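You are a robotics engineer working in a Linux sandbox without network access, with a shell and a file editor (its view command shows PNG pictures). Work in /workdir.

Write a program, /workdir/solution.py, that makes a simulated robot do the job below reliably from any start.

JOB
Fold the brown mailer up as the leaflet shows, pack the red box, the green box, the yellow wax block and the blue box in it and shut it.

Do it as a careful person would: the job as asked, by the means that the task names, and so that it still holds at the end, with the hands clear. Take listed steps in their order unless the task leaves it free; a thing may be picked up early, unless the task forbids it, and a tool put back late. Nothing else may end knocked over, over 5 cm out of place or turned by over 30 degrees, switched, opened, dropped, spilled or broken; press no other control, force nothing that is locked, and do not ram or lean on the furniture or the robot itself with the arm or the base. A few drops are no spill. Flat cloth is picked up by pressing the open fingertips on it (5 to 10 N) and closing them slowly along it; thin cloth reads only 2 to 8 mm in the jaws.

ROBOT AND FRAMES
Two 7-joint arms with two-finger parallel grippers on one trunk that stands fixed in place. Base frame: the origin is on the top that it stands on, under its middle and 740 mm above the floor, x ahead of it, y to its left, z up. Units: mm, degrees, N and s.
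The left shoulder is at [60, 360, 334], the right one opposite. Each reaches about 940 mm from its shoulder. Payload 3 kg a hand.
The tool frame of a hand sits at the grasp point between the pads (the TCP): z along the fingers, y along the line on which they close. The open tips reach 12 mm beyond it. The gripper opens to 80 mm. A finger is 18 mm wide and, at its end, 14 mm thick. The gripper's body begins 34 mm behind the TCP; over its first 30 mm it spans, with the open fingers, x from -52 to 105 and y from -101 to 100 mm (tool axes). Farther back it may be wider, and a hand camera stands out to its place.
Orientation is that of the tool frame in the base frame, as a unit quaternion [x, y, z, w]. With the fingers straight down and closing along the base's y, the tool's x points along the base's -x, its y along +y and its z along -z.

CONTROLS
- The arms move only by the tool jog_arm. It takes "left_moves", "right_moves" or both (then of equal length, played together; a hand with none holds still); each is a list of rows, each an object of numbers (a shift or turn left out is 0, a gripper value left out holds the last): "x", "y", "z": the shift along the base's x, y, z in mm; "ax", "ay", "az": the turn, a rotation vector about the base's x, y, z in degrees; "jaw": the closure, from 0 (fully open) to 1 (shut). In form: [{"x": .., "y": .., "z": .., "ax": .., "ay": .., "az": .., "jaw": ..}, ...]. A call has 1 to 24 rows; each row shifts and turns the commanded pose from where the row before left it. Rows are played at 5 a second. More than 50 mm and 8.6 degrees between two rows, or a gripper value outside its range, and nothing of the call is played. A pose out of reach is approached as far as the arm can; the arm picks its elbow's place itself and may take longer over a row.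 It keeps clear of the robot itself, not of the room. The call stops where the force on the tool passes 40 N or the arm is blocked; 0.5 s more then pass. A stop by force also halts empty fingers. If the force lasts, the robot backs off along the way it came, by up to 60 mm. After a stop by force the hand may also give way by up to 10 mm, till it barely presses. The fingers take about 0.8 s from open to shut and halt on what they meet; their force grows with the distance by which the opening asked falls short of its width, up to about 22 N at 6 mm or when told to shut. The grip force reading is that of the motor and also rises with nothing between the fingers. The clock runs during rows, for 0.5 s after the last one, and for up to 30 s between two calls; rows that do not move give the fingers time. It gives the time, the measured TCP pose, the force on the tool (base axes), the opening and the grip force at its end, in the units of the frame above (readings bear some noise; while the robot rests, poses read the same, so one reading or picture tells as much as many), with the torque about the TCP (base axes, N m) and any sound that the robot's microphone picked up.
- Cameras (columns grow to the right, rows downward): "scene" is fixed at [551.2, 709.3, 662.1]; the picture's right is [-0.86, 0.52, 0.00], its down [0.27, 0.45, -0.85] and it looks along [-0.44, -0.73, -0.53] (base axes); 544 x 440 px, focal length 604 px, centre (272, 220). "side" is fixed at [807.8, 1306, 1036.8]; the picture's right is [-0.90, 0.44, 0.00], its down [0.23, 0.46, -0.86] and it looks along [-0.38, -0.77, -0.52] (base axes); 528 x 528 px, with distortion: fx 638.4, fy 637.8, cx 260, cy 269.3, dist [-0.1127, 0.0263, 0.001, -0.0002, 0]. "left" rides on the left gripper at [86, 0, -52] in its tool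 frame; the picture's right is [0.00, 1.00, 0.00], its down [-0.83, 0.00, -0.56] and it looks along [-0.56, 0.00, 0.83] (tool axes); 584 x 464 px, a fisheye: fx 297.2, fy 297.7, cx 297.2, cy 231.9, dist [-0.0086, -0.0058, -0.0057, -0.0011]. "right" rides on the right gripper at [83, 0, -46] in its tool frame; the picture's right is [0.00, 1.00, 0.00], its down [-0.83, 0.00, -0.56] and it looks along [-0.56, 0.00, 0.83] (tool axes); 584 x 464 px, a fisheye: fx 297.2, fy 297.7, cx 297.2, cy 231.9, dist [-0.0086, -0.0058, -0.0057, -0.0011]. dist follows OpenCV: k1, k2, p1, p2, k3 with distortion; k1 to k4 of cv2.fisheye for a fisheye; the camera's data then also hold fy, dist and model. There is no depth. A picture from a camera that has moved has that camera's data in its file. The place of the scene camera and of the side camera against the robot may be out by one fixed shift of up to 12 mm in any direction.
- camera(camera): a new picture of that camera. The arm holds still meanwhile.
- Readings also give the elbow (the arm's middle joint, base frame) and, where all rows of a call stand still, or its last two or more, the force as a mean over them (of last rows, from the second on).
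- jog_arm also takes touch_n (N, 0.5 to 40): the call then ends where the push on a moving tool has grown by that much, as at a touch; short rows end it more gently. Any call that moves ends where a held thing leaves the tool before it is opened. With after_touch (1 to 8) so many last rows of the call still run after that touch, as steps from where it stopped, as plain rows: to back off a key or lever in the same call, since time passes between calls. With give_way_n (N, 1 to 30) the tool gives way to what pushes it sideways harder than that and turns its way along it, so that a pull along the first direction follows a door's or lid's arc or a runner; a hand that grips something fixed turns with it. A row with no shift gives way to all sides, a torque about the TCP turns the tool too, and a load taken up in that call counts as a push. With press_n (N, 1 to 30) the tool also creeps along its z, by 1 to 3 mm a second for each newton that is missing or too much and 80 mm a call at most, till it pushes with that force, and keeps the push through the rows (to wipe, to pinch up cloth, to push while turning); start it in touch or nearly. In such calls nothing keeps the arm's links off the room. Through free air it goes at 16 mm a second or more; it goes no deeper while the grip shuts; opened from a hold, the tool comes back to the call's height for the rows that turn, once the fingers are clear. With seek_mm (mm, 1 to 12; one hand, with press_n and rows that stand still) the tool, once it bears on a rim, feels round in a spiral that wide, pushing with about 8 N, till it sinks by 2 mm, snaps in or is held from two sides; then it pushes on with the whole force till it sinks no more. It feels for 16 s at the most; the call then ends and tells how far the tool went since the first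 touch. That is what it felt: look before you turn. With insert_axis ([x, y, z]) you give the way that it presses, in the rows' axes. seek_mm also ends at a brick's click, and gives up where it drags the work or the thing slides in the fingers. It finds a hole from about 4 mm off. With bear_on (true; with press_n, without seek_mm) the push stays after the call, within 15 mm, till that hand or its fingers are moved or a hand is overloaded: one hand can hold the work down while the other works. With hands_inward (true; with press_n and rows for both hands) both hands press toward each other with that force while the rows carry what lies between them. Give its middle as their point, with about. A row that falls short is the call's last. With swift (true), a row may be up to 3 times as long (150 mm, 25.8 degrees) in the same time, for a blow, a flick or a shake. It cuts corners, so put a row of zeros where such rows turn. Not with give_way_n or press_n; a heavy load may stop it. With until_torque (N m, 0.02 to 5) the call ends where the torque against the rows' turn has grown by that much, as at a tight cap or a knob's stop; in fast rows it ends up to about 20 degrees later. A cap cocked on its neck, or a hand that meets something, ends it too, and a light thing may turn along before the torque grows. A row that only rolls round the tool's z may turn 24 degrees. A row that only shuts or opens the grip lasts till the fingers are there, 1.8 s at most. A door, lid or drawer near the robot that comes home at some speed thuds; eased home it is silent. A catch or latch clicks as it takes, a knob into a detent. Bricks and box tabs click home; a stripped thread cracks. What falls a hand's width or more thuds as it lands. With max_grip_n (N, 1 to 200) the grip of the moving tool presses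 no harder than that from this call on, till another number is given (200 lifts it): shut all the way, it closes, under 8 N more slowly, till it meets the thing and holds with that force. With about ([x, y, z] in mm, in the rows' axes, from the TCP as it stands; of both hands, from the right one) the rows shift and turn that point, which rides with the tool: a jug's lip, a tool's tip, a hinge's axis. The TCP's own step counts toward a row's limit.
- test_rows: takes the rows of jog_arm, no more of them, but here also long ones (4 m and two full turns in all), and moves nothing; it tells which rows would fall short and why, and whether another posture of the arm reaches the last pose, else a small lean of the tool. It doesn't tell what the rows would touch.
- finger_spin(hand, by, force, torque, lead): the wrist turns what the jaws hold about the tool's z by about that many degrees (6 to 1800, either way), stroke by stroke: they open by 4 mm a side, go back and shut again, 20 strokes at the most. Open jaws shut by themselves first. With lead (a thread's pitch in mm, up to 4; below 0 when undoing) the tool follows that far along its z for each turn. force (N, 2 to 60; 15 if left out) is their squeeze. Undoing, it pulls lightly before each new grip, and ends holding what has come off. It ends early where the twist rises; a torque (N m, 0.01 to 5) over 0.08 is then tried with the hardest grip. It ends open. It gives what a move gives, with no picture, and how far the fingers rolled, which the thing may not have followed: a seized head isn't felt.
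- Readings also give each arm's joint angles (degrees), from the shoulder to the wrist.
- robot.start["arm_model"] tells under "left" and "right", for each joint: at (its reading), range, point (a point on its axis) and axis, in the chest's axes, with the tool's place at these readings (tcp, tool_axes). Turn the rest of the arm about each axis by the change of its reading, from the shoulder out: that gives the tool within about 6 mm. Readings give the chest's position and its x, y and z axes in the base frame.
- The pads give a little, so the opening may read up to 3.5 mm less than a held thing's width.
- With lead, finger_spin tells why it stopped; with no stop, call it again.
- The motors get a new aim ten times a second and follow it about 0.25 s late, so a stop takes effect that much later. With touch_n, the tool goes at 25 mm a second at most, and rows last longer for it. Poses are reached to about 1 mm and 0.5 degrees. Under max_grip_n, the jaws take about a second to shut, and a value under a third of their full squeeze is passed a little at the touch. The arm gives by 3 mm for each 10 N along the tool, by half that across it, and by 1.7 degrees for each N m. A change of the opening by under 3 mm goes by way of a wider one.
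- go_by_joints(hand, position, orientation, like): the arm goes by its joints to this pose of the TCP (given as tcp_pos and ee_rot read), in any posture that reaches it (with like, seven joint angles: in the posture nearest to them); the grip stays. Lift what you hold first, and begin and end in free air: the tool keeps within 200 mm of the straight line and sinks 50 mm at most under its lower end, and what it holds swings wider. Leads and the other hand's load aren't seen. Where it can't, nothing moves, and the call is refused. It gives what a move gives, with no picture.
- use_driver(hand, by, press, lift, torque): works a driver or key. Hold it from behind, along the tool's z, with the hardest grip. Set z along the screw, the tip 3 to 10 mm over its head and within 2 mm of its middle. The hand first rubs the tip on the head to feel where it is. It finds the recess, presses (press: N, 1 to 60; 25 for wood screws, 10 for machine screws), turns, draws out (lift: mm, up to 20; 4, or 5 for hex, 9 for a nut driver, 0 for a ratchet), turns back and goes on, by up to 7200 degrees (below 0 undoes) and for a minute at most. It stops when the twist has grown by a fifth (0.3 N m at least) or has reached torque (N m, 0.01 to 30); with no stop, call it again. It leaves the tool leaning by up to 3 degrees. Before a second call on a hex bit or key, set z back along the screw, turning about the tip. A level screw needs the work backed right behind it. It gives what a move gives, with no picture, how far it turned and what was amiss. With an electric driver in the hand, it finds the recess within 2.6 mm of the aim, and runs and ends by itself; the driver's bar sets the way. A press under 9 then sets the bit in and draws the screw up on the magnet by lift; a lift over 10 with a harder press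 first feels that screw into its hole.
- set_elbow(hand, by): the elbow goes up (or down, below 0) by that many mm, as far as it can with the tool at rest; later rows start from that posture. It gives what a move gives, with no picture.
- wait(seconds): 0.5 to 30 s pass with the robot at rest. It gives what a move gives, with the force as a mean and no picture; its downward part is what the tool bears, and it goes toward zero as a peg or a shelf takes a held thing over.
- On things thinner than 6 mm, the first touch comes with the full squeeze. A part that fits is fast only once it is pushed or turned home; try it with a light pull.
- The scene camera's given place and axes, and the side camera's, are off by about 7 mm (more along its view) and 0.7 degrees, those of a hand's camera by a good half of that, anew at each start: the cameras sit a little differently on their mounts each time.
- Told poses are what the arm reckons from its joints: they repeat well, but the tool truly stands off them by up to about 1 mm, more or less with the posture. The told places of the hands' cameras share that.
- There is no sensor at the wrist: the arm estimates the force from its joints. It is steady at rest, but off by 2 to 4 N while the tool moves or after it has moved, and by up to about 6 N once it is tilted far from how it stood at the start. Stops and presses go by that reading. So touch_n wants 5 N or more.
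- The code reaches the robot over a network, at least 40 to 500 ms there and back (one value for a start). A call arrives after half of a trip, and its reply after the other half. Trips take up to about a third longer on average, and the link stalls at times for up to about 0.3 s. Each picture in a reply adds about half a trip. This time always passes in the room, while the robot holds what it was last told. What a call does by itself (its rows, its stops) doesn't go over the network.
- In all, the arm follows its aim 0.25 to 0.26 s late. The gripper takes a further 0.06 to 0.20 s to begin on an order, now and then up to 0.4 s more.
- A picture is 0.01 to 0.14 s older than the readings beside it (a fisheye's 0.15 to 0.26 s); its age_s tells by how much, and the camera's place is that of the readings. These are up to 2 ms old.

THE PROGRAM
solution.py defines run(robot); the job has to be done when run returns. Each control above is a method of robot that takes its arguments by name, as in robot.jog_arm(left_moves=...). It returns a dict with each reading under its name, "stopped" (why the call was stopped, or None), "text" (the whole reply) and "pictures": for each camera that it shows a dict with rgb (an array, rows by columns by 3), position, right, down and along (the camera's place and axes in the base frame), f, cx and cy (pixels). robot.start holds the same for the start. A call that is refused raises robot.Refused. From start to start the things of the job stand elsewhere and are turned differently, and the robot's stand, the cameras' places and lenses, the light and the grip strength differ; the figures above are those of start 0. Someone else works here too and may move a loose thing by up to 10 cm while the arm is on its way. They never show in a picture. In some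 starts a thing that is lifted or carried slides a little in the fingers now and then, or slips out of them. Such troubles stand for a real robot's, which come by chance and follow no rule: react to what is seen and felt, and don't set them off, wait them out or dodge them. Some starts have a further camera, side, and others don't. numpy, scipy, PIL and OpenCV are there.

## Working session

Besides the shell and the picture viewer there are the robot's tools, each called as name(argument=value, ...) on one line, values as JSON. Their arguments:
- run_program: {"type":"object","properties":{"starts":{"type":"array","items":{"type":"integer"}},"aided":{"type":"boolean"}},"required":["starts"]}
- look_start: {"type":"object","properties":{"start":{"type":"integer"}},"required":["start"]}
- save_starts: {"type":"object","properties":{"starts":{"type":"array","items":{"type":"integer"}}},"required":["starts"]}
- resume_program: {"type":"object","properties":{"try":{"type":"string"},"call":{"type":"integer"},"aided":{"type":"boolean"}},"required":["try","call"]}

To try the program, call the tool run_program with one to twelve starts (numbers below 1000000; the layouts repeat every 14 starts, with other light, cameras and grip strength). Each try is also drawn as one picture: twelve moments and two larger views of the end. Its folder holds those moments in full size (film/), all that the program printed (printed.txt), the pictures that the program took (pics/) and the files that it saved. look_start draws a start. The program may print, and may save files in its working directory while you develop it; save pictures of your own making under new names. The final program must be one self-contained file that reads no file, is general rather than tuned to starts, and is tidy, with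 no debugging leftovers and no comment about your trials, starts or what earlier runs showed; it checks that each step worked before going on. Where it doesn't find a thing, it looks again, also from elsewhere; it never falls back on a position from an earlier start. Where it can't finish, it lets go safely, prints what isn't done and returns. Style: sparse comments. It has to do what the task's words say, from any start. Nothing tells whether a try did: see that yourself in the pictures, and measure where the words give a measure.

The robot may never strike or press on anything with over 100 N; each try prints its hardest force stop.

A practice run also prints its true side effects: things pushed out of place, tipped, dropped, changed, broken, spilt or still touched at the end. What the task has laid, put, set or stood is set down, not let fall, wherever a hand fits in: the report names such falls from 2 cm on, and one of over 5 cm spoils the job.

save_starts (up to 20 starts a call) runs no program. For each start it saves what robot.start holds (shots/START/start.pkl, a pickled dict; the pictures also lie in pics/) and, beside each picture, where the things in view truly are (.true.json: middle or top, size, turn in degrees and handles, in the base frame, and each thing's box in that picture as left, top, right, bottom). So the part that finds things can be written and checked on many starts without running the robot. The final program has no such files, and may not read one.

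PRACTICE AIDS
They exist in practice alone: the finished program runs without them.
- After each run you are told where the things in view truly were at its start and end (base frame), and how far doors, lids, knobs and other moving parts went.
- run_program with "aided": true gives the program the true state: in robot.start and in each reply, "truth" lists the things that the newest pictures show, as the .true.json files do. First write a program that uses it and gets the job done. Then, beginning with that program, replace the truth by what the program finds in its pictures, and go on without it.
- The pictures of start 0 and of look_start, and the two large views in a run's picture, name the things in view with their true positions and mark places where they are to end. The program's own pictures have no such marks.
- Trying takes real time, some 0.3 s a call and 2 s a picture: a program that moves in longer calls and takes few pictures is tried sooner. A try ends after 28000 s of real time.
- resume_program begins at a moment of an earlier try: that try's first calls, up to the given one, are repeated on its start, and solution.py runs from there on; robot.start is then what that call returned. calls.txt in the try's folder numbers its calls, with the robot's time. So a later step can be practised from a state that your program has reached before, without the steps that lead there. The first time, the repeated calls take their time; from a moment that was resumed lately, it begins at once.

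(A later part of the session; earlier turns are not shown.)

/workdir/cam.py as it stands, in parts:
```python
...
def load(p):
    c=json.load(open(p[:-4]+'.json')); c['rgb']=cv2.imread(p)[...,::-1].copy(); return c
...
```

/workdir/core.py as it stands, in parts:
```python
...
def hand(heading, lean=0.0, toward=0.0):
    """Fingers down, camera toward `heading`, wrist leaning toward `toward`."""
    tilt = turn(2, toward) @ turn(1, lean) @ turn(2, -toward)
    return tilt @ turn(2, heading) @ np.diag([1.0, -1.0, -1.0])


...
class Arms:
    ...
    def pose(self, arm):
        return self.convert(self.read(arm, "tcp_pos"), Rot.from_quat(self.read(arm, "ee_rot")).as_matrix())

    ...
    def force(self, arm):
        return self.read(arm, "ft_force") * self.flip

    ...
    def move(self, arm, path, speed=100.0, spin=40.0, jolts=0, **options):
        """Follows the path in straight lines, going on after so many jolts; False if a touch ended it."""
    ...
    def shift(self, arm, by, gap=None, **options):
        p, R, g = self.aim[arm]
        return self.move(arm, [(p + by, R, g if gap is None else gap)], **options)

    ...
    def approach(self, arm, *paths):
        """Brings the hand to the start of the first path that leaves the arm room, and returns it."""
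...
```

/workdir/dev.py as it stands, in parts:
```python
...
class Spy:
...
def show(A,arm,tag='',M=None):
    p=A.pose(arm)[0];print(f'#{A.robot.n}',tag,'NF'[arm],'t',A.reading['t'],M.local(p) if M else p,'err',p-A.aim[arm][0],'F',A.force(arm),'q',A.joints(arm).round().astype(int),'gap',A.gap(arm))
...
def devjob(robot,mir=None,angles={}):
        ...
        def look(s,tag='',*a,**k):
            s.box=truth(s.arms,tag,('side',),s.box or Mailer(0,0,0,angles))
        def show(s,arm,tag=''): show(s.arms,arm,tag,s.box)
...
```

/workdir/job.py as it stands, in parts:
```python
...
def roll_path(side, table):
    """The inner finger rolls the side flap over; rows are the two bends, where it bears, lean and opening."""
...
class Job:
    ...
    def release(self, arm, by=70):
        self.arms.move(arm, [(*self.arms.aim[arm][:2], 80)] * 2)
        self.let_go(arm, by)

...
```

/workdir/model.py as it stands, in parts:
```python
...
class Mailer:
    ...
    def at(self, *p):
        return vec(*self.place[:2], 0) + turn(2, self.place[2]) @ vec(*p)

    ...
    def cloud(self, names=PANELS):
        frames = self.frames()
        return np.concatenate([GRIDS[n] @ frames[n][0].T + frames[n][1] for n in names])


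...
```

```bash
cd /workdir && cat dev.py && cat mock.py && cat m.sh && cat solution.py && cat cam.py
```

```text
from model import *
import time
np.set_printoptions(precision=1,suppress=True,linewidth=200)
TN={'front wall':'front','back wall':'back','lid':'lid','tuck flap':'tuck'}
SN={'front ear':'front ear','back ear':'back ear','outer wall':'outer','wall top':'rim','inner wall':'inner','lid wing':'wing'}
def key(n,mirror):
    n=n[13:]
    if n in TN: return TN[n]
    s,r=n.split(' ',1);return SN[r],(1 if s=='right' else -1)*(-1 if mirror else 1)
def short(k): return k if isinstance(k,str) else (k[0][0]+'e' if 'ear' in k[0] else k[0])+'+-'[k[1]<0]
def angs(a): return ' '.join(f'{short(k)}={v:.0f}' for k,v in a.items() if abs(v)>1.5)
class Spy:
    """logs odd reply lines, keeps the newest truth"""
    def __init__(s,r): s._r=r;s.start=r.start;s.Refused=r.Refused;s.truth=r.start.get('truth');s.n=0;s.last=r.start
    def __getattr__(s,m):
        def f(**k):
            s.n+=1
            try: r=getattr(s._r,m)(**k)
            except s.Refused as e: print('  !refused',s.n,m,str(e)[:200],*[np.round(k[x]) for x in ('position','like') if x in k],s.last.get(k.get('hand','')+'_joint angles'));raise
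            s.last=r
            if r.get('truth') is not None: s.truth=r['truth']
            ex=[l.split('; the commanded')[0].replace(' (the readings are from after the stop)','').replace('the force on the tool passed its limit','force')[:170] for l in r['text'].split('\n') if not l.startswith(('t:','left_','right_','left joints','right joints','chest','stops so','taken')) and 'as was asked' not in l]
            if ex: print('  !',s.n,m,ex)
            if m=='go_by_joints':
                d=np.abs(np.array(r[k['hand']+'_joint angles'])-k['like']).max()
                if d>4: print('  !posture off',s.n,np.array(k['like']).round(),r[k['hand']+'_joint angles'])
            return r
        return f
def begin(robot,mirror=False):
    r=Spy(robot)
    if 'left_tcp_pos' not in r.start: r.start=r.wait(seconds=.5)
    return Arms(r,mirror)
def truth(A,tag='',cams=('side',),M=None):
    for c in cams: A.picture(c)
    T=A.robot.truth;T=T['things'] if isinstance(T,dict) else T;mir=A.flip[1]<0
    t=[t for t in T if t['name']=='brown mailer'][0]
    a={key(t['name'],mir):t['now'] for t in T if 'now' in t and 'mailer' in t['name']};a={k:a[k] for k in PANELS if k in a}
    m=Mailer(t['centre'][0],t['centre'][1]*A.flip[1],wrap(180-t['yaw']) if mir else t['yaw'],{**(M.angles if M else {}),**a})
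    if tag is not None: print(f'#{A.robot.n}',tag,m.place,f"z{t['centre'][2]:.0f} tilt{t['tilt']}" if t['tilt'] or t['centre'][2]>2 else '',angs(a))
    return m
def show(A,arm,tag='',M=None):
    p=A.pose(arm)[0];print(f'#{A.robot.n}',tag,'NF'[arm],'t',A.reading['t'],M.local(p) if M else p,'err',p-A.aim[arm][0],'F',A.force(arm),'q',A.joints(arm).round().astype(int),'gap',A.gap(arm))
def best(arm,path,others=None,things=None):
    w=postures(arm,path,others,things)
    return (round(w[0][0]),w[0][1][0].round().astype(int),w[0][1][-1].round().astype(int)) if w else None

def start(robot,mir=None):
    if mir is None:
        T=robot.start['truth'];T=T['things'] if isinstance(T,dict) else T
        mir=[t for t in T if t['name']=='brown mailer'][0]['centre'][1]>0
    return begin(robot,mir)
HB=[((-21,-100,-50),(21,100,-35)),((-31,-100,-100),(31,100,-50)),((-52,-19,-85),(-25,19,-46)),((72,-21,-78),(108,21,-40)),((-44,-44,-200),(44,44,-100)),((30,-8,-98),(75,8,-66))]
def handgap(pose,P,fingers=False):
    p,R,g=pose;L=(P-p)@R;B=list(HB)
    if fingers: B=[b for s in (1,-1) for b in (((-9,s*g/2,-8),(9,s*(g/2+14),12)),((-10,s*g/2,-34),(10,s*(g/2+26),-16)))]
    d=[]
    for a,b in B:
        lo,hi=np.minimum(a,b),np.maximum(a,b);e=np.maximum(lo-L,L-hi)
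        d.append((np.linalg.norm(np.maximum(e,0),axis=1)+np.minimum(e.max(1),0)).min())
    return min(d)
def handpts(pose):
    p,R,g=pose;o=[]
    for a,b in HB:
        ax=[np.linspace(x,y,int(abs(y-x)/12)+2) for x,y in zip(a,b)]
        o.append(np.stack(np.meshgrid(*ax),-1).reshape(-1,3))
    return np.concatenate(o)@R.T+p
def near(pose,M,lim=10):
    s=''
    for n in PANELS:
        P=M.cloud([n]);a,b=handgap(pose,P),handgap(pose,P,True)
        if a<lim: s+=f' {short(n)}:{a:.0f}'
        if b<lim/2: s+=f' f/{short(n)}:{b:.0f}'
    z=handpts(pose)[:,2].min()
    return s+(f' table:{z:.0f}' if z<lim+5 else '')
PARKQ=np.array([-10,0,0,135,0,45,-10.])
def bl(arm,q,g=80):
    c,r,_=body(arm,np.array(q,float)[None],g);return c[0],r
def pair(M,harm,hpath,wpath,things=None):
    h=postures(harm,M.path(hpath),None,things)
    if not h: return (-99,'no holder')
    out=[]
    for room,tr in h[:12:3]:
        w=postures(1-harm,M.path(wpath),bl(harm,tr[-1],hpath[-1][2]),things)
        if w: out.append((round(min(room,w[0][0])),round(room),tr[-1].round().astype(int),w[0][1][0].round().astype(int),w[0][1][-1].round().astype(int)))
    return max(out,key=lambda o:o[0]) if out else (-99,'no worker')
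def devjob(robot,mir=None,angles={}):
    import job
    class D(job.Job):
        def look(s,tag='',*a,**k):
            s.box=truth(s.arms,tag,('side',),s.box or Mailer(0,0,0,angles))
        def show(s,arm,tag=''): show(s.arms,arm,tag,s.box)
    j=D(start(robot,mir));j.look('start');Bench.ahead=600
    if j.arms.flip[1]<0:
        import os;Bench.ahead,Bench.skew={1:(449,-.017),4:(439,.194),12:(378,-.268)}[int(os.getcwd().split('start')[1].split('_')[0].split('/')[0])%14]
    return j
"""kinematics-only stand-in for the robot (canonical frame)"""
from dev import *
class Mock:
    class Refused(Exception): pass
    def __init__(s,q=None):
        s.q=[np.array(a,float) for a in (q or ([9,13,4,110,-1,57,14],[5,3,1,122,0,55,6]))];s.g=[80,80];s.t=0;s.n=0;s.start=s.r();s.low=(99,0)
    def r(s,stop=None):
        d={'stopped':stop,'text':'','t':round(s.t,1)}
        for a,n in enumerate(('right','left')):
            p,R=tool_pose(a,s.q[a]);d.update({n+'_tcp_pos':p,n+'_ee_rot':Rot.from_matrix(R).as_quat(),n+'_joint angles':s.q[a],n+'_finger_gap':max(s.g[a],2.),n+'_ft_force':np.zeros(3)})
        return d
    def wait(s,seconds): s.t+=seconds;s.n+=1;return s.r()
    def go_by_joints(s,hand,position,orientation,like): s.q[hand=='left']=np.array(like);s.t+=3;s.n+=1;return s.r()
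    def jog_arm(s,left_moves=None,right_moves=None,touch_n=None,**k):
        s.n+=1;s.t+=.8;a=int(left_moves is not None);rows=left_moves or right_moves;p,R=tool_pose(a,s.q[a]);low=99;sl=99
        if touch_n: rows=rows[:len(rows)//2]
        for r in rows:
            p=p+vec(r['x'],r['y'],r['z']);R=Rot.from_rotvec([r['ax'],r['ay'],r['az']],degrees=True).as_matrix()@R
            q,ok=solve(a,p,R,s.q[a][None],20);s.q[a]=q[0];s.g[a]=80*(1-r['jaw']);s.t+=.2
            if not ok[0]: print('  MOCK unreachable',s.n,'NF'[a],p,q[0].round());break
            low=min(low,clearance(a,q,s.g[a],bl(1-a,s.q[1-a],s.g[1-a]))[0]);sl=min(sl,np.minimum(q-LOW,HIGH-q).min())
        if low<5 or sl<1.5: print('  MOCK tight',s.n,'NF'[a],round(low),round(sl),p,s.q[a].round())
        return s.r('as was asked' if touch_n else None)
def mockjob(place,angles={},q=None):
    import job
    class D(job.Job):
        def look(s,tag='',*a,**k): pass
        def show(s,arm,tag=''): show(s.arms,arm,tag,s.box)
    j=D(Arms(Mock(q),False));j.box=Mailer(*place,angles);return j
def why(arm,q,gap,others=None):
    c,r,link=body(arm,q[None],gap);x,y,z=c[0].T;inner=link<=1
    return dict(trunk=gap_between(c[:,link>=2],r[link>=2],TRUNK_BALLS[:,:3],TRUNK_BALLS[:,3])[0].round(),self=gap_between(c[:,link>=4],r[link>=4],c[:,inner],r[inner])[0].round(),
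      other=gap_between(c,r,*others)[0].round() if others else 99,leaf=((Bench.ahead+Bench.skew*y+.72*z-x)*.81-r+10).min().round(),slack=np.minimum(q-LOW,HIGH-q).min().round())
import core
_p=core.postures
def _lp(arm,path,others=None,things=None,hint=None):
    w=_p(arm,path,others,things,hint)
    if not w: print('  MOCK plan','NF'[arm],path[1][0],'none');return w
    r,t=w[0];ws=[why(arm,q,path[-1][2],others) for q in t];m={k:(int(min(x[k] for x in ws)),int(np.argmin([x[k] for x in ws]))) for k in ws[0]}
    print('  MOCK plan','NF'[arm],path[-1][0].round(),'room',round(r),t[0].round().astype(int),t[-1].round().astype(int),len(t),{k:v for k,v in m.items() if v[0]<(6 if k=='slack' else 20)})
    return w
core.postures=_lp
_r=core.route
def _lr(*a):
    t=time.time();w=_r(*a)
    if w is None or len(w)>1: print('  MOCK route',w and len(w),round(time.time()-t,1),clearance(a[0],np.array([a[1],a[2]]),*a[3:6]))
    if w is None:
        for q in np.linspace(a[1],a[2],6): print('      ',q.round(),tool_pose(a[0],q)[0],clearance(a[0],q[None],*a[3:6]),{k:int(v) for k,v in why(a[0],q,a[3],a[4]).items()})
    return w
core.route=_lr
python3 ${1:-solution.py} 2>&1 | grep -a -v '^    ' | cut -c1-190| awk '{ if ($0 ~ /MOCK plan/) {c++; if (c<=2) print; else l=$0} else {if(c>2) print "   ..."c l; c=0; print}}'
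import sys;sys.path.insert(0,'/workdir')
from dev import *
from job import *
def run(robot):
    j=devjob(robot,False);A=j.arms;A.aim[NEAR]=(*A.aim[NEAR][:2],0)
    A.shift(FAR,vec(0,0,120));j.look('far up')
    A.shift(FAR,vec(100,150,0))
    A.shift(NEAR,vec(-45,0,3),speed=50);j.look('moved')
    A.shift(NEAR,vec(0,0,0),16);j.look('loose')
    M=j.box
    for z in (45,40,38,36,35,34,33,32,31,30):
        A.move(NEAR,M.path([(vec(-98.5,-4,z),hand(-90,12,-90),12.5)]),speed=10);j.look(f'{z} {A.pose(NEAR)[0][2]} {A.force(NEAR)} {A.gap(NEAR)}')
        if A.force(NEAR)[2]>24: break
    A.shift(NEAR,vec(0,0,0),0);j.look('shut');j.show(NEAR)
    A.shift(NEAR,vec(0,0,0),30);j.look('open');j.show(NEAR)
    A.shift(NEAR,vec(0,0,70));j.look('up');A.picture(NEAR)
import numpy as np, cv2, json
def project(c,P):
    P=np.asarray(P,float)-np.asarray(c['position'])
    x,y,z=P@np.asarray(c['right']),P@np.asarray(c['down']),P@np.asarray(c['along'])
    m=c.get('model')
    if m=='fisheye':
        r=np.hypot(x,y)+1e-9; t=np.arctan2(r,z); k=c['dist']; t=np.minimum(t,1.35)
        td=t*(1+k[0]*t**2+k[1]*t**4+k[2]*t**6+k[3]*t**8); u,v=x/r*td,y/r*td
    else:
        z=np.maximum(z,1e-3);u,v=x/z,y/z
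        if m=='radial':
            k1,k2,p1,p2,k3=c['dist']; r2=u*u+v*v; g=1+k1*r2+k2*r2**2+k3*r2**3
            u,v=u*g+2*p1*u*v+p2*(r2+2*u*u),v*g+p1*(r2+2*v*v)+2*p2*u*v
    return np.stack([c['cx']+c['f']*u,c['cy']+c.get('fy',c['f'])*v],-1)
def rect(c,o,ex,ey,w,h,s=1.0):
    j,i=np.meshgrid(np.arange(int(w*s))/s,np.arange(int(h*s))/s)
    P=np.asarray(o,float)+j[...,None]*np.asarray(ex,float)+i[...,None]*np.asarray(ey,float)
    uv=project(c,P).astype(np.float32)
    return cv2.remap(c['rgb'],uv[...,0],uv[...,1],cv2.INTER_CUBIC)
def load(p):
    c=json.load(open(p[:-4]+'.json')); c['rgb']=cv2.imread(p)[...,::-1].copy(); return c
def save(p,a): cv2.imwrite(p,a[...,::-1] if a.ndim==3 else a)
```

View /workdir/start0/pics/000_scene.png

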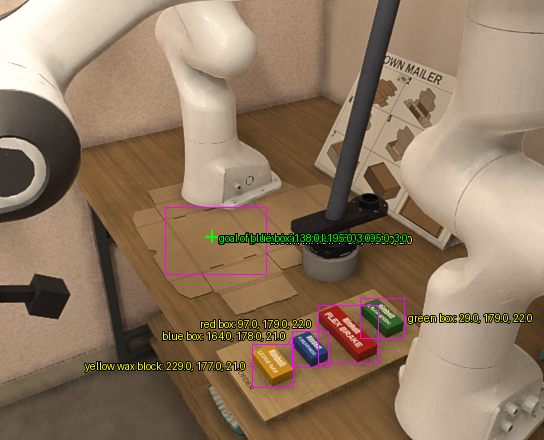

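View /workdir/start0/pics/000_side.png

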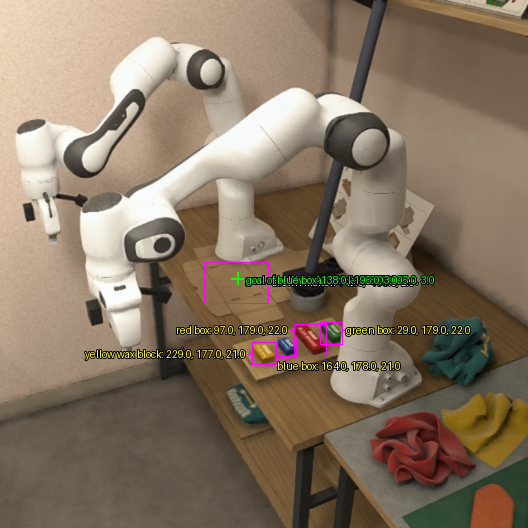

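```bash
cd /workdir && ls runs runs/044_start0 runs/044_start0/* v pics | head -150; cat shots/0/pics/000_side.true.json | python3 -c "
import json,sys
d=json.load(sys.stdin)
T=d['things'] if isinstance(d,dict) else d
print([k for k in d] if isinstance(d,dict) else '')
for t in T: print(json.dumps(t)[:260])
"
```

```text
runs/044_start0/calls.txt
runs/044_start0/film.png
runs/044_start0/printed.txt
runs/044_start0/solution.py

pics:

runs:
003_start4
004_start10
005_start10
006_start10
007_start10
008_start10
009_start10
010_start10
011_start10
012_start10
013_start0
013_start17
013_start2
014_start9
015_start9
016_start9
017_start9
018_start9
019_start9
020_start9
021_start9
022_start9
023_start0
023_start4
024_start0
024_start4
025_start0
026_start0
026_start4
027_start0
028_start0
029_start0
029_start4
030_start0
030_start4
031_start0
032_start0
033_start0
034_start0
035_start0
036_start0
037_start0
038_start0
039_start0
040_start0
041_start0
042_start0
043_start0
044_start0

runs/044_start0:
calls.txt
film
film.png
pics
printed.txt
solution.py

runs/044_start0/film:
00_298s.png
01_298s.png
02_315s.png
03_315s.png
04_315s.png
05_315s.png
06_333s.png
07_333s.png
08_333s.png
09_333s.png
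10_349s.png
11_349s.png

runs/044_start0/pics:
225_side.json
225_side.png
226_side.json
226_side.png
228_side.json
228_side.png
231_side.json
231_side.png
234_side.json
234_side.png
236_side.json
236_side.png
238_side.json
238_side.png
240_side.json
240_side.png
242_side.json
242_side.png
244_side.json
244_side.png
246_side.json
246_side.png
248_side.json
248_side.png
250_side.json
250_side.png
252_side.json
252_side.png
254_side.json
254_side.png
256_side.json
256_side.png
258_side.json
258_side.png
259_right.json
259_right.png

v:
a.png
b.png
m.png
sc0.png
sc1.png
sc2.png
['time_s', 'things']
{"name": "brown mailer", "centre": [142.0, -195.0, 2.0], "size": [206.0, 128.0, 3.0], "yaw": 87.0, "tilt": 0, "foot_top_z": [0.0, 3.0], "box": [204, 262, 268, 303]}
{"name": "red box", "centre": [97.0, 179.0, 22.0], "size": [105.0, 36.0, 20.0], "yaw": 89.0, "tilt": 0, "foot_top_z": [12.0, 32.0], "box": [294, 324, 326, 355]}
{"name": "brown mailer inside", "top": [138.0, -195.0, 3.0], "size": [162.0, 101.0], "yaw": 87.0}
{"name": "green box", "centre": [29.0, 179.0, 22.0], "size": [66.0, 34.0, 20.0], "yaw": 89.0, "tilt": 0, "foot_top_z": [12.0, 32.0], "box": [320, 322, 342, 344]}
{"name": "yellow wax block", "centre": [229.0, 177.0, 21.0], "size": [60.0, 35.0, 18.0], "yaw": 89.0, "tilt": 0, "foot_top_z": [12.0, 30.0], "box": [252, 342, 276, 364]}
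{"name": "blue box", "centre": [164.0, 178.0, 21.0], "size": [52.0, 30.0, 18.0], "yaw": 89.0, "tilt": 0, "foot_top_z": [12.0, 30.0], "box": [277, 337, 296, 356]}
```

```bash
cd /workdir && cat runs/044_start0/printed.txt; cat runs/043_start0/solution.py; cat runs/043_start0/printed.txt; cat runs/042_start0/solution.py; cat runs/042_start0/printed.txt; cat runs/041_start0/printed.txt
```

```text
#1 start [245. -80. 148.] z8 tilt6 front=82 back=82 fe-=90 be-=90 outer-=90 rim-=58 inner-=122
#3 far up [244. -81. 148.] z8 tilt6 front=83 back=83 fe-=90 be-=90 outer-=90 rim-=59 inner-=121
#6 moved [202. -81. 148.] z7 tilt3 front=83 back=83 lid=-10 fe-=90 be-=90 outer-=90 rim-=59 inner-=120
#8 loose [205. -85. 150.]  front=83 back=82 lid=-10 fe-=90 be-=90 outer-=90 rim-=53 inner-=116
#10 45 44.0 [0.8 1.9 0.3] 13.5 [204. -87. 150.]  front=83 back=82 lid=-11 fe-=90 be-=90 outer-=90 rim-=51 inner-=121
#12 40 39.9 [2.2 1.4 5.6] 13.3 [203. -87. 150.]  front=83 back=82 lid=-11 fe-=90 be-=90 outer-=90 rim-=53 inner-=120
#14 38 38.7 [0.6 0.8 9.3] 13.3 [203. -87. 150.]  front=83 back=82 lid=-11 fe-=90 be-=90 outer-=90 rim-=53 inner-=120
#16 36 38.3 [ 0.2  1.2 16.7] 13.2 [203. -87. 150.]  front=83 back=83 lid=-11 fe-=90 be-=90 outer-=90 rim-=56 inner-=118
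#18 35 38.2 [-0.2  0.7 17. ] 13.2 [203. -87. 150.]  front=83 back=83 lid=-11 fe-=90 be-=90 outer-=90 rim-=57 inner-=117
#20 34 37.9 [-0.3 -0.3 20.3] 13.3 [203. -87. 150.]  front=83 back=83 lid=-11 fe-=90 be-=90 outer-=90 rim-=60 inner-=114
#22 33 37.5 [ 0.4 -2.2 22.9] 13.6 [203. -87. 149.] z2 tilt1 front=83 back=83 lid=-11 fe-=90 be-=90 outer-=90 rim-=63 inner-=111
#24 32 37.3 [ 1.1 -0.3 21.8] 13.4 [203. -87. 149.] z3 tilt1 front=83 back=83 lid=-11 fe-=90 be-=90 outer-=90 rim-=66 inner-=109
#26 31 37.1 [ 1.1 -1.7 26.1] 13.8 [203. -86. 149.] z3 tilt1 front=83 back=83 lid=-11 fe-=90 be-=90 outer-=90 rim-=68 inner-=107
#28 shut [204. -82. 147.] z4 tilt1 front=83 back=83 lid=-11 fe-=90 be-=90 outer-=90 rim-=69 inner-=111
#28  N t 344.6 [-101.    -8.3   36.9] err [0.9 0.8 5.9] F [ 2.4 -1.8 27.4] q [ -18   23   52  156  -54   30 -155] gap 9.9
#30 open [205. -86. 149.]  front=83 back=82 lid=-11 fe-=90 be-=90 outer-=89 rim-=59 inner-=104
#30  N t 347.2 [-98.5  -8.1  38.1] err [1.3 1.  7.1] F [1.1 1.9 1.1] q [ -19   23   53  156  -53   30 -156] gap 30.1
#32 up [219. -82. 150.] z40 tilt23 front=83 back=82 lid=-12 fe-=89 be-=89 outer-=88 rim-=49 inner-=97
import sys;sys.path.insert(0,'/workdir')
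from dev import *
from job import *
def hook(u,v,z,lean=15):
    H=hand(180,lean,-90);return vec(u,v,z)-H@vec(0,40,TIP),H,80
def work(j,put=lambda *a,**k:0):
    A=j.arms;A.aim[FAR]=(*A.aim[FAR][:2],0);M=Mailer(250,-80,150)
    def step(rows):
        for row in rows:
            A.move(NEAR,M.path(roll_path(-1,[row])),speed=20);j.look(str(row)+str(A.force(NEAR))+str(A.gap(NEAR)))
    step([(90,90,40,12,44)])
    j.release(FAR,110);j.look('rel')
    A.things=cKDTree(j.box.cloud())
    path=A.approach(FAR,M.path([hook(135,180,250),hook(135,180,115),hook(135,130,128),hook(135,92,140)]))
    A.move(FAR,path[1:],speed=80);j.look('prop')
    step([(90, 110, 35, 6, 43), (90, 125, 35, 0, 37), (90, 145, 38, 0, 30),(90, 165, 41, 0, 20), (90, 180, 42, 0, 10)])
    A.shift(NEAR,vec(0,0,0),0);j.look('shut');j.show(NEAR)
    A.shift(NEAR,vec(0,0,0),30);j.look('open');j.show(NEAR)
def run(robot):
    try: work(devjob(robot,False))
    except Failed as e: print('FAILED',e)
if __name__=='__main__':
    from mock import *
    Bench.ahead=600
    j=mockjob((250,-80,150),dict(front=90,back=65,lid=-12),[[-12,15,39,154,-50,20,-155],[65,14,0,156,0,10,34]]);work(j);print(j.arms.reading['t'],j.arms.robot.n)
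#1 start [249. -80. 150.]  front=90 back=69 fe-=90 be-=95 outer-=90 rim-=34 inner-=54
#3 (90, 90, 40, 12, 44)[ 6.9 -0.4  6.8]45.0 [246. -81. 149.]  front=89 back=69 fe-=90 be-=95 outer-=90 rim-=33 inner-=59
#6 rel [244. -80. 149.]  front=89 back=69 lid=-12 fe-=90 be-=95 outer-=90 rim-=33 inner-=60
#10 prop [244. -76. 146.] z3 tilt2 front=83 back=82 wing+=2 fe-=90 be-=90 outer-=90 rim-=33 inner-=61
#12 (90, 110, 35, 6, 43)[0.6 2.1 3.6]42.9 [244. -76. 146.] z3 tilt2 front=82 back=82 wing+=2 fe-=89 be-=89 outer-=86 rim-=42 inner-=74
#14 (90, 125, 35, 0, 37)[0.5 1.  3.2]36.9 [245. -76. 146.] z5 tilt3 front=82 back=82 fe-=90 be-=90 outer-=89 rim-=43 inner-=87
#16 (90, 145, 38, 0, 30)[0.6 1.2 4.3]29.3 [245. -76. 146.] z5 tilt3 front=82 back=82 fe-=90 be-=90 outer-=90 rim-=41 inner-=109
#18 (90, 165, 41, 0, 20)[2.6 0.6 6.6]22.4 [246. -78. 146.] z6 tilt5 front=82 back=82 fe-=90 be-=90 outer-=90 rim-=41 inner-=123
#20 (90, 180, 42, 0, 10)[0.8 3.9 7.3]13.2 [246. -80. 147.] z8 tilt6 front=82 back=82 fe-=90 be-=90 outer-=90 rim-=53 inner-=123
#22 shut [245. -80. 148.] z8 tilt6 front=82 back=82 fe-=90 be-=90 outer-=90 rim-=58 inner-=122
#22  N t 325.2 [-103.3   -8.7   35.2] err [-0.1 -0.6  0.6] F [2.8 1.  5.6] q [ -18   28   51  148  -50   38 -162] gap 10.1
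#24 open [248. -81. 148.] z7 tilt6 front=82 back=82 fe-=90 be-=90 outer-=90 rim-=49 inner-=113
#24  N t 327.1 [-99.9  -8.2  35.4] err [-0.2 -0.2  0.8] F [0.8 1.7 3. ] q [ -18   28   51  149  -50   38 -162] gap 30.4
import sys;sys.path.insert(0,'/workdir')
from dev import *
from job import *
def hook(u,v,z,lean=15):
    H=hand(180,lean,-90);return vec(u,v,z)-H@vec(0,40,TIP),H,80
def work(j,put=lambda *a,**k:0):
    A=j.arms;A.aim[FAR]=(*A.aim[FAR][:2],0);M=Mailer(250,-80,150)
    def step(rows):
        for row in rows:
            A.move(NEAR,M.path(roll_path(-1,[row])),speed=20);j.look(str(row)+str(A.force(NEAR))+str(A.gap(NEAR)))
    step([(90,90,40,12,44)])
    j.release(FAR,110);j.look('rel')
    A.things=cKDTree(j.box.cloud())
    path=A.approach(FAR,M.path([hook(135,180,250),hook(135,180,115),hook(135,130,128),hook(135,84,140)]))
    A.move(FAR,path[1:],speed=80);j.look('prop')
    step([(90, 110, 35, 6, 43), (90, 125, 35, 0, 37), (90, 145, 38, 0, 30),(90, 165, 41, 0, 20), (90, 180, 42, 0, 10)])
    A.shift(NEAR,vec(0,0,0),0);j.look('shut');j.show(NEAR)
    A.shift(NEAR,vec(0,0,0),30);j.look('open');j.show(NEAR)
def run(robot):
    try: work(devjob(robot,False))
    except Failed as e: print('FAILED',e)
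if __name__=='__main__':
    from mock import *
    Bench.ahead=600
    j=mockjob((250,-80,150),dict(front=90,back=65,lid=-12),[[-12,15,39,154,-50,20,-155],[65,14,0,156,0,10,34]]);work(j);print(j.arms.reading['t'],j.arms.robot.n)
#1 start [249. -80. 150.]  front=90 back=69 fe-=90 be-=95 outer-=90 rim-=34 inner-=54
#3 (90, 90, 40, 12, 44)[ 4.  -0.5  8.1]44.8 [249. -80. 150.]  front=90 back=69 fe-=90 be-=96 outer-=90 rim-=34 inner-=53
#6 rel [248. -80. 150.]  front=90 back=69 lid=-12 fe-=90 be-=96 outer-=90 rim-=35 inner-=53
#10 prop [247. -79. 149.] z3 tilt2 front=87 back=87 wing+=2 fe-=90 be-=90 outer-=90 rim-=36 inner-=53
  ! 11 jog_arm ['the right forearm leant on something, up to 34 N', 'stopped in row 3 (right hand): the arm was blocked (forearm on something outside)']
FAILED the right arm stopped in row 3 (right hand): the arm was blocked (forearm on something outside); the commanded pose is now the measured one
#1 start [251. -80. 150.]  front=90 back=65 lid=-12
#7 bent [249. -81. 150.]  front=89 back=62 be-=132
#7  N t 229.1 [-109.2   25.3   46. ] err [0.1 0.6 0.1] F [ 1.7  2.2 -0.3] q [  30   11    5  160  -14   17 -191] gap 60.1
#9 rest [250. -80. 150.]  front=90 be-=77
#14 bent [250. -80. 150.]  front=90 back=66 fe-=143 be-=77
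#14  N t 246.2 [-111.9  -25.4   41.7] err [ 0.  -0.3 -0.3] F [ 2.1 -1.4  0.1] q [  20   16   14  156  -24   10 -183] gap 60.0
#16 rest [250. -80. 150.]  front=90 back=66 fe-=84 be-=77
#22 edge N t 264.4 [-245.9  -33.8    7.2] err [0. 0. 0.] F [ 2.4 -0.1  0.1] q [ 26  28  -1 142   4  11  51] gap 0.0
#27 lifted [249. -80. 150.]  front=90 back=68 fe-=85 be-=77 outer-=33 rim-=16 inner-=13
#27  N t 275.5 [-200.5  -34.8  104.3] err [0.3 0.1 1.6] F [ 2.7 -1.6 -0.5] q [ 32   8  -3 150   1  22  58] gap 0.0
#29 rest [250. -80. 150.]  front=90 back=68 fe-=84 outer-=11 rim-=2
  !posture off 30 [ -4.  -6.  44. 140. -31.  44. -70.] [0.6, -5.5, 39.7, 139.9, -31.2, 44.3, -69.3]
#35 (2, 24, 46, 16, 48)[ 5.7 -2.7  0.9]47.0 [248. -79. 150.]  front=90 back=69 outer-=11 rim-=2
#37 (14, 38, 42, 18, 48)[ 5.9 -2.7  1.5]47.1 [248. -79. 150.]  front=90 back=69 fe-=83 be-=76 outer-=18 rim-=17 inner-=12
#39 (36, 42, 41, 16, 48)[ 2.   0.7 -0.8]47.6 [248. -79. 150.]  front=90 back=69 fe-=85 be-=76 outer-=35 rim-=30 inner-=14
#41 (58, 42, 41, 12, 48)[ 4.1 -2.1 -0.2]47.7 [249. -80. 150.]  front=90 fe-=87 be-=76 outer-=58 rim-=30 inner-=12
#43 (76, 44, 42, 6, 48)[3.3 0.8 0.7]47.9 [249. -80. 150.]  front=90 fe-=89 be-=85 outer-=80 rim-=26 inner-=10
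#45 (90, 55, 44, 0, 48)[4.2 0.3 0.7]47.3 [248. -80. 150.]  front=90 fe-=90 be-=96 outer-=90 rim-=37 inner-=14
#47 (91, 88, 46, 0, 48)[ 2.7 -1.3  4. ]47.4 [249. -80. 150.]  front=90 back=69 fe-=90 be-=95 outer-=90 rim-=34 inner-=54
#49 (90, 105, 34, 0, 44)[ 1.2 -0.3 11.9]43.1 [249. -80. 150.]  front=90 back=69 fe-=90 be-=93 outer-=90 rim-=20 inner-=83
  ! 50 jog_arm ['stopped in row 2 (right hand): force at 52 N']
  ! 51 jog_arm ['stopped in row 2 (right hand): force at 58 N']
  ! 52 jog_arm ['stopped in row 2 (right hand): force at 46 N']
FAILED the right arm stopped in row 2 (right hand): the force on the tool passed its limit at 46 N (the readings are from after the stop); the commanded pose is now the measured one
```

View /workdir/runs/044_start0/pics/259_right.png

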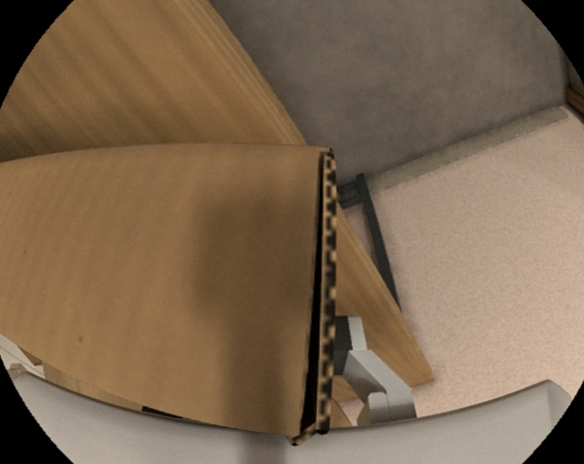

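View /workdir/runs/044_start0/film.png

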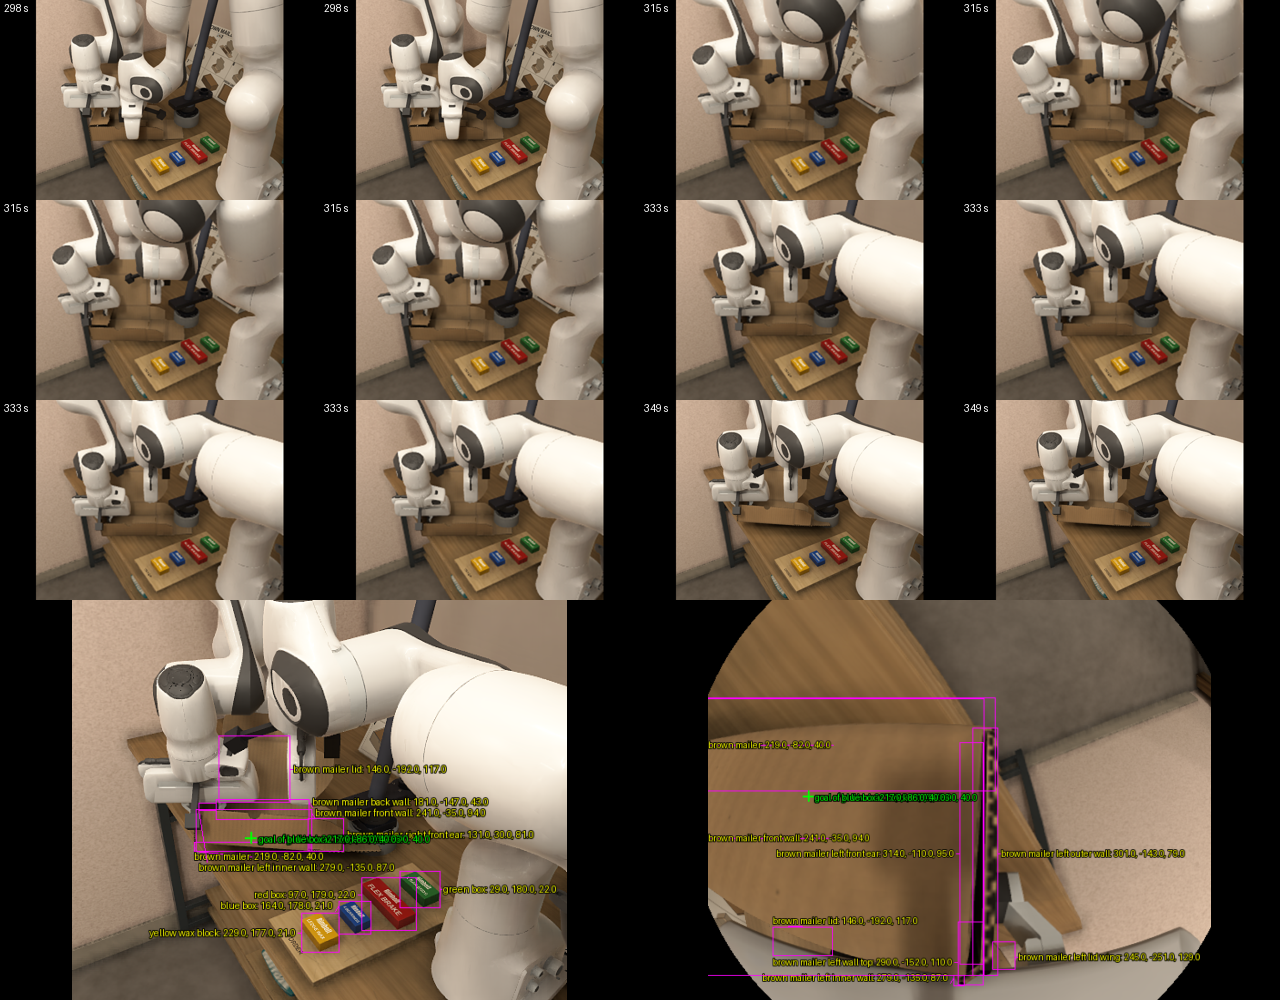

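```bash
cd /workdir && cat > solution.py <<'E'
import sys;sys.path.insert(0,'/workdir')
from dev import *
from job import *
def hook(u,v,z,lean=15):
    H=hand(180,lean,-90);return vec(u,v,z)-H@vec(0,40,TIP),H,80
def work(j,put=lambda *a,**k:0):
    A=j.arms;A.aim[FAR]=(*A.aim[FAR][:2],0);M=Mailer(250,-80,150)
    def step(rows):
        for row in rows:
            A.move(NEAR,M.path(roll_path(-1,[row])),speed=20);j.look(str(row)+str(A.force(NEAR))+str(A.gap(NEAR)))
    step([(90,90,40,12,44)])
    j.release(FAR,110);j.look('rel')
    A.things=cKDTree(j.box.cloud());M=j.box
    path=A.approach(FAR,M.path([hook(135,180,250),hook(135,180,115),hook(135,130,128),hook(135,100,138)]))
    A.move(FAR,path[1:],speed=60);j.look('prop')
    for v in (92,86,82,79,76,73,70):
        A.move(FAR,M.path([hook(135,v,140)]),speed=10);j.look('prop%d'%v)
        if j.box.angles['back']>=89: break
    M=j.box
    step([(90, 110, 35, 6, 43), (90, 125, 35, 0, 37), (90, 145, 38, 0, 30),(90, 165, 41, 0, 20), (90, 180, 42, 0, 10)])
    A.shift(NEAR,vec(0,0,0),0);j.look('shut');j.show(NEAR)
def run(robot):
    try: work(devjob(robot,False))
    except Failed as e: print('FAILED',e)
E
```

```text
(no output)
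```

resume_program(try="041_start0", call=161, aided=true)

```text
start 0: the program ran to its end; ended at 334 s after 34 calls; force stops 0; side effects: mailer left side is still touched; mailer left inner is still touched; mailer flap is still touched; mailer right dust is still touched; mailer left roll is still touched; picture: runs/045_start0/film.png
truly, at the start (base frame, mm): brown mailer middle [142.0, -195.0, 2.0], turned 87.0 degrees; red box middle [97.0, 179.0, 22.0], turned 89.0 degrees; brown mailer inside top [138.0, -195.0, 3.0], turned 87.0 degrees; green box middle [29.0, 179.0, 22.0], turned 89.0 degrees; yellow wax block middle [229.0, 177.0, 21.0], turned 89.0 degrees; blue box middle [164.0, 178.0, 21.0], turned 89.0 degrees
truly, at the end (base frame, mm): brown mailer middle [242.0, -75.0, 6.0], turned 146.0 degrees; red box middle [97.0, 179.0, 22.0], turned 89.0 degrees; brown mailer inside top [239.0, -78.0, 8.0], turned 146.0 degrees; green box middle [29.0, 180.0, 22.0], turned 89.0 degrees; yellow wax block middle [229.0, 177.0, 21.0], turned 89.0 degrees; blue box middle [164.0, 178.0, 21.0], turned 89.0 degrees; brown mailer left inner wall middle [324.0, -129.0, 36.0], turned to 121.7 degrees (shut 90.0, open 0.0); brown mailer left outer wall middle [329.0, -133.0, 32.0], turned to 90.4 degrees (shut 90.0, open 0.0); brown mailer left wall top middle [329.0, -131.0, 65.0], turned to 57.8 degrees (shut 90.0, open 0.0); brown mailer left front ear middle [349.0, -98.0, 32.0], turned to 90.0 degrees (shut 90.0, open 0.0); brown mailer right lid wing middle [112.0, -74.0, 140.0], turned to 4.9 degrees (shut 90.0, open 0.0); brown mailer left back ear middle [307.0, -160.0, 31.0], turned to 89.9 degrees (shut 90.0,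 open 0.0); brown mailer right back ear middle [102.0, -55.0, 46.0], turned to -0.4 degrees (shut 90.0, open 0.0); brown mailer front wall middle [282.0, -19.0, 34.0], turned to 82.5 degrees (shut 90.0, open 0.0); brown mailer back wall middle [208.0, -127.0, 40.0], turned to 91.4 degrees (shut 90.0, open 0.0); brown mailer right outer wall middle [130.0, 1.0, 12.0], turned to -3.6 degrees (shut 90.0, open 0.0)
truly, parts that move: brown mailer left wall top turns from 90 (shut) to 0 (open) degrees: 34.3 at the start, 32.6 to 57.8 on the way, 57.8 at the end; brown mailer left inner wall turns from 90 (shut) to 0 (open) degrees: 53.8 at the start, 53.8 to 123.6 on the way, 121.7 at the end; brown mailer left outer wall turns from 90 (shut) to 0 (open) degrees: 90.4 at the start, 89.5 to 90.5 on the way, 90.4 at the end; brown mailer left front ear turns from 90 (shut) to 0 (open) degrees: 90.1 at the start, 89.5 to 90.6 on the way, 90 at the end; brown mailer front wall turns from 90 (shut) to 0 (open) degrees: 89.7 at the start, 81.9 to 89.7 on the way, 82.5 at the end; brown mailer right front ear turns from 90 (shut) to 0 (open) degrees: -0.9 at the start, -0.9 to -0.9 on the way, -0.9 at the end; brown mailer left back ear turns from 90 (shut) to 0 (open) degrees: 95.4 at the start, 89.6 to 95.4 on the way, 89.9 at the end; brown mailer right outer wall turns from 90 (shut) to 0 (open) degrees: 0.1 at the start, -3.6 to 0.1 on the way, -3.6 at the end
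#1 start [249. -80. 150.]  front=90 back=69 fe-=90 be-=95 outer-=90 rim-=34 inner-=54
#3 (90, 90, 40, 12, 44)[ 6.3 -0.9  4.8]45.3 [247. -80. 149.]  front=89 back=69 fe-=91 be-=95 outer-=90 rim-=33 inner-=59
#6 rel [245. -80. 149.]  front=89 back=69 lid=-12 fe-=90 be-=95 outer-=90 rim-=33 inner-=60
#10 prop [245. -76. 146.] z3 tilt1 front=83 back=79 wing+=2 fe-=90 be-=91 outer-=90 rim-=33 inner-=61
#12 prop92 [245. -76. 146.] z3 tilt1 front=83 back=82 wing+=2 fe-=90 be-=90 outer-=90 rim-=33 inner-=61
#14 prop86 [245. -76. 146.] z3 tilt1 front=82 back=84 wing+=2 fe-=90 be-=90 outer-=90 rim-=33 inner-=61
#16 prop82 [245. -76. 146.] z3 tilt1 front=82 back=86 wing+=2 fe-=90 be-=90 outer-=90 rim-=33 inner-=61
#18 prop79 [245. -76. 146.] z3 tilt1 front=82 back=87 wing+=2 fe-=90 be-=90 outer-=90 rim-=33 inner-=61
#20 prop76 [245. -76. 146.] z3 tilt1 front=82 back=88 wing+=2 fe-=90 be-=90 outer-=90 rim-=33 inner-=61
#22 prop73 [245. -76. 146.] z3 tilt1 front=82 back=89 wing+=2 fe-=90 be-=90 outer-=90 rim-=33 inner-=61
#24 (90, 110, 35, 6, 43)[1.8 2.8 4.2]44.0 [245. -77. 145.] z2 tilt1 front=82 back=90 wing+=2 fe-=90 be-=90 outer-=90 rim-=42 inner-=69
#26 (90, 125, 35, 0, 37)[ 4.9 -3.6  7.7]37.8 [244. -76. 146.] z2 tilt1 front=82 back=90 wing+=2 fe-=90 be-=90 outer-=90 rim-=43 inner-=83
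#28 (90, 145, 38, 0, 30)[1.6 0.9 4.3]29.4 [242. -75. 146.] z2 tilt1 front=82 back=90 wing+=5 fe-=90 be-=90 outer-=90 rim-=42 inner-=106
#30 (90, 165, 41, 0, 20)[-1.   2.2  9.7]18.1 [241. -75. 146.] z3 tilt1 front=82 back=91 wing+=8 fe-=90 be-=90 outer-=90 rim-=44 inner-=122
#32 (90, 180, 42, 0, 10)[-2.9  4.6 13.7]12.8 [241. -75. 146.] z5 tilt4 front=82 back=91 wing+=5 fe-=90 be-=90 outer-=90 rim-=51 inner-=124
#34 shut [242. -75. 146.] z6 tilt4 front=82 back=91 wing+=5 fe-=90 be-=90 outer-=90 rim-=58 inner-=122
#34  N t 333.5 [-102.    -4.2   36.8] err [0.1 0.3 2.2] F [ 1.   3.  11.1] q [ -19   27   51  150  -48   37 -160] gap 9.3
```

```bash
cd /workdir && cat > solution.py <<'E'
import sys;sys.path.insert(0,'/workdir')
from dev import *
from job import *
def work(j):
    A=j.arms;A.aim[NEAR]=(*A.aim[NEAR][:2],0)
    A.shift(FAR,j.box.at(0,25,120)-j.box.at(0,0,0));j.look('far up')
    A.shift(FAR,vec(100,120,0))
    A.shift(NEAR,vec(-50,0,4),speed=50);j.look('moved')
    M=j.box;A.things=cKDTree(M.cloud())
    P=lambda v,z,g:(vec(70,v,z),hand(-90),g)
    path=A.approach(FAR,M.path([P(-70,130,50),P(-70,55,50),P(-62,52,0)]))
    A.move(NEAR,[A.aim[NEAR]]*3,max_grip_n=9)
    A.move(FAR,path[1:2]);A.move(FAR,path[2:]*2,speed=10);j.look('pinched');j.show(NEAR);j.show(FAR)
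    for k in range(8):
        A.shift(NEAR,vec(0,0,-2),speed=7,jolts=1);j.look(f'{A.pose(NEAR)[0][2]} {A.force(NEAR)} {A.gap(NEAR)}')
        if A.force(NEAR)[2]>26 or 'click' in A.heard: break
    A.move(NEAR,[A.aim[NEAR]]*4,max_grip_n=200);j.look('shut');j.show(NEAR)
def run(robot):
    try: work(devjob(robot,False))
    except Failed as e: print('FAILED',e)
E
```

```text
(no output)
```

resume_program(try="045_start0", call=195, aided=true)

```text
start 0: the program ran to its end; ended at 340 s after 6 calls; force stops 0; side effects: mailer right back ear is still touched; mailer left side is still touched; mailer left inner is still touched; mailer flap is still touched; mailer left roll is still touched; picture: runs/046_start0/film.png
truly, at the start (base frame, mm): brown mailer middle [142.0, -195.0, 2.0], turned 87.0 degrees; red box middle [97.0, 179.0, 22.0], turned 89.0 degrees; brown mailer inside top [138.0, -195.0, 3.0], turned 87.0 degrees; green box middle [29.0, 179.0, 22.0], turned 89.0 degrees; yellow wax block middle [229.0, 177.0, 21.0], turned 89.0 degrees; blue box middle [164.0, 178.0, 21.0], turned 89.0 degrees
truly, at the end (base frame, mm): brown mailer middle [193.0, -76.0, 5.0], turned 146.0 degrees; red box middle [97.0, 179.0, 22.0], turned 89.0 degrees; brown mailer inside top [191.0, -79.0, 7.0], turned 146.0 degrees; green box middle [29.0, 180.0, 22.0], turned 89.0 degrees; yellow wax block middle [229.0, 177.0, 21.0], turned 89.0 degrees; blue box middle [164.0, 178.0, 21.0], turned 89.0 degrees; brown mailer left inner wall middle [275.0, -130.0, 38.0], turned to 120.0 degrees (shut 90.0, open 0.0); brown mailer left outer wall middle [280.0, -134.0, 35.0], turned to 90.4 degrees (shut 90.0, open 0.0); brown mailer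 left wall top middle [278.0, -131.0, 68.0], turned to 59.6 degrees (shut 90.0, open 0.0); brown mailer left front ear middle [299.0, -99.0, 35.0], turned to 90.0 degrees (shut 90.0, open 0.0); brown mailer left back ear middle [258.0, -161.0, 33.0], turned to 90.0 degrees (shut 90.0, open 0.0); brown mailer front wall middle [233.0, -20.0, 34.0], turned to 82.9 degrees (shut 90.0, open 0.0); brown mailer back wall middle [159.0, -128.0, 39.0], turned to 91.3 degrees (shut 90.0, open 0.0); brown mailer lid middle [153.0, -140.0, 130.0], turned to -16.8 degrees (shut 90.0, open 0.0); brown mailer tuck flap middle [142.0, -160.0, 218.0], turned to -1.7 degrees (shut 90.0, open 0.0); brown mailer right lid wing middle [58.0, -75.0, 134.0], turned to 1.1 degrees (shut 90.0, open 0.0)
truly, parts that move: brown mailer left wall top turns from 90 (shut) to 0 (open) degrees: 34.3 at the start, 32.6 to 59.6 on the way, 59.6 at the end; brown mailer left inner wall turns from 90 (shut) to 0 (open) degrees: 53.8 at the start, 53.8 to 123.6 on the way, 120 at the end; brown mailer left outer wall turns from 90 (shut) to 0 (open) degrees: 90.4 at the start, 89.5 to 90.5 on the way, 90.4 at the end; brown mailer left front ear turns from 90 (shut) to 0 (open) degrees: 90.1 at the start, 89.5 to 90.6 on the way, 90 at the end; brown mailer front wall turns from 90 (shut) to 0 (open) degrees: 89.7 at the start, 81.9 to 89.7 on the way, 82.9 at the end; brown mailer right front ear turns from 90 (shut) to 0 (open) degrees: -0.9 at the start, -0.9 to -0.9 on the way, -0.9 at the end; brown mailer left back ear turns from 90 (shut) to 0 (open) degrees: 95.4 at the start, 89.6 to 95.4 on the way, 90 at the end; brown mailer right outer wall turns from 90 (shut) to 0 (open) degrees: 0.1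 at the start, 0 to 0.1 on the way, 0 at the end
#1 start [242. -75. 146.] z6 tilt4 front=82 back=91 wing+=5 fe-=90 be-=90 outer-=90 rim-=58 inner-=122
#3 far up [241. -75. 146.] z6 tilt4 front=83 back=91 tuck=-3 fe-=90 be-=90 outer-=90 rim-=59 inner-=121
#6 moved [193. -76. 146.] z5 tilt2 front=83 back=91 lid=-17 tuck=-2 fe-=90 be-=90 outer-=90 rim-=60 inner-=120
FAILED the left arm finds no free way
```

```bash
cd /workdir && cat > solution.py <<'E'
import sys;sys.path.insert(0,'/workdir')
from dev import *
from job import *
def work(j):
    A=j.arms;A.aim[NEAR]=(*A.aim[NEAR][:2],0)
    j.show(NEAR);j.show(FAR)
    A.shift(NEAR,vec(0,0,-6),speed=10);j.look('moved')
    M=j.box;A.things=cKDTree(M.cloud())
    P=lambda v,z,g:(vec(60,v,z),hand(-90,30,-90),g)
    A.move(FAR,M.path([P(-130,200,0),P(-100,62,0)]))
    A.move(NEAR,[A.aim[NEAR]]*3,max_grip_n=9)
    for v in (-88,-85,-83,-81,-79,-78,-77,-76,-75):
        A.move(FAR,M.path([P(v,62,0)]),speed=10);j.look(f'push{v} {A.force(FAR)}')
        if j.box.angles['front']>=88.5: break
    for k in range(8):
        A.shift(NEAR,vec(0,0,-2),speed=7,jolts=1);j.look(f'{A.pose(NEAR)[0][2]} {A.force(NEAR)} {A.gap(NEAR)}')
        if A.force(NEAR)[2]>26 or 'click' in A.heard: break
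    A.move(NEAR,[A.aim[NEAR]]*4,max_grip_n=200);j.look('shut');j.show(NEAR)
def run(robot):
    try: work(devjob(robot,False))
    except Failed as e: print('FAILED',e)
E
```

```text
(no output)
```

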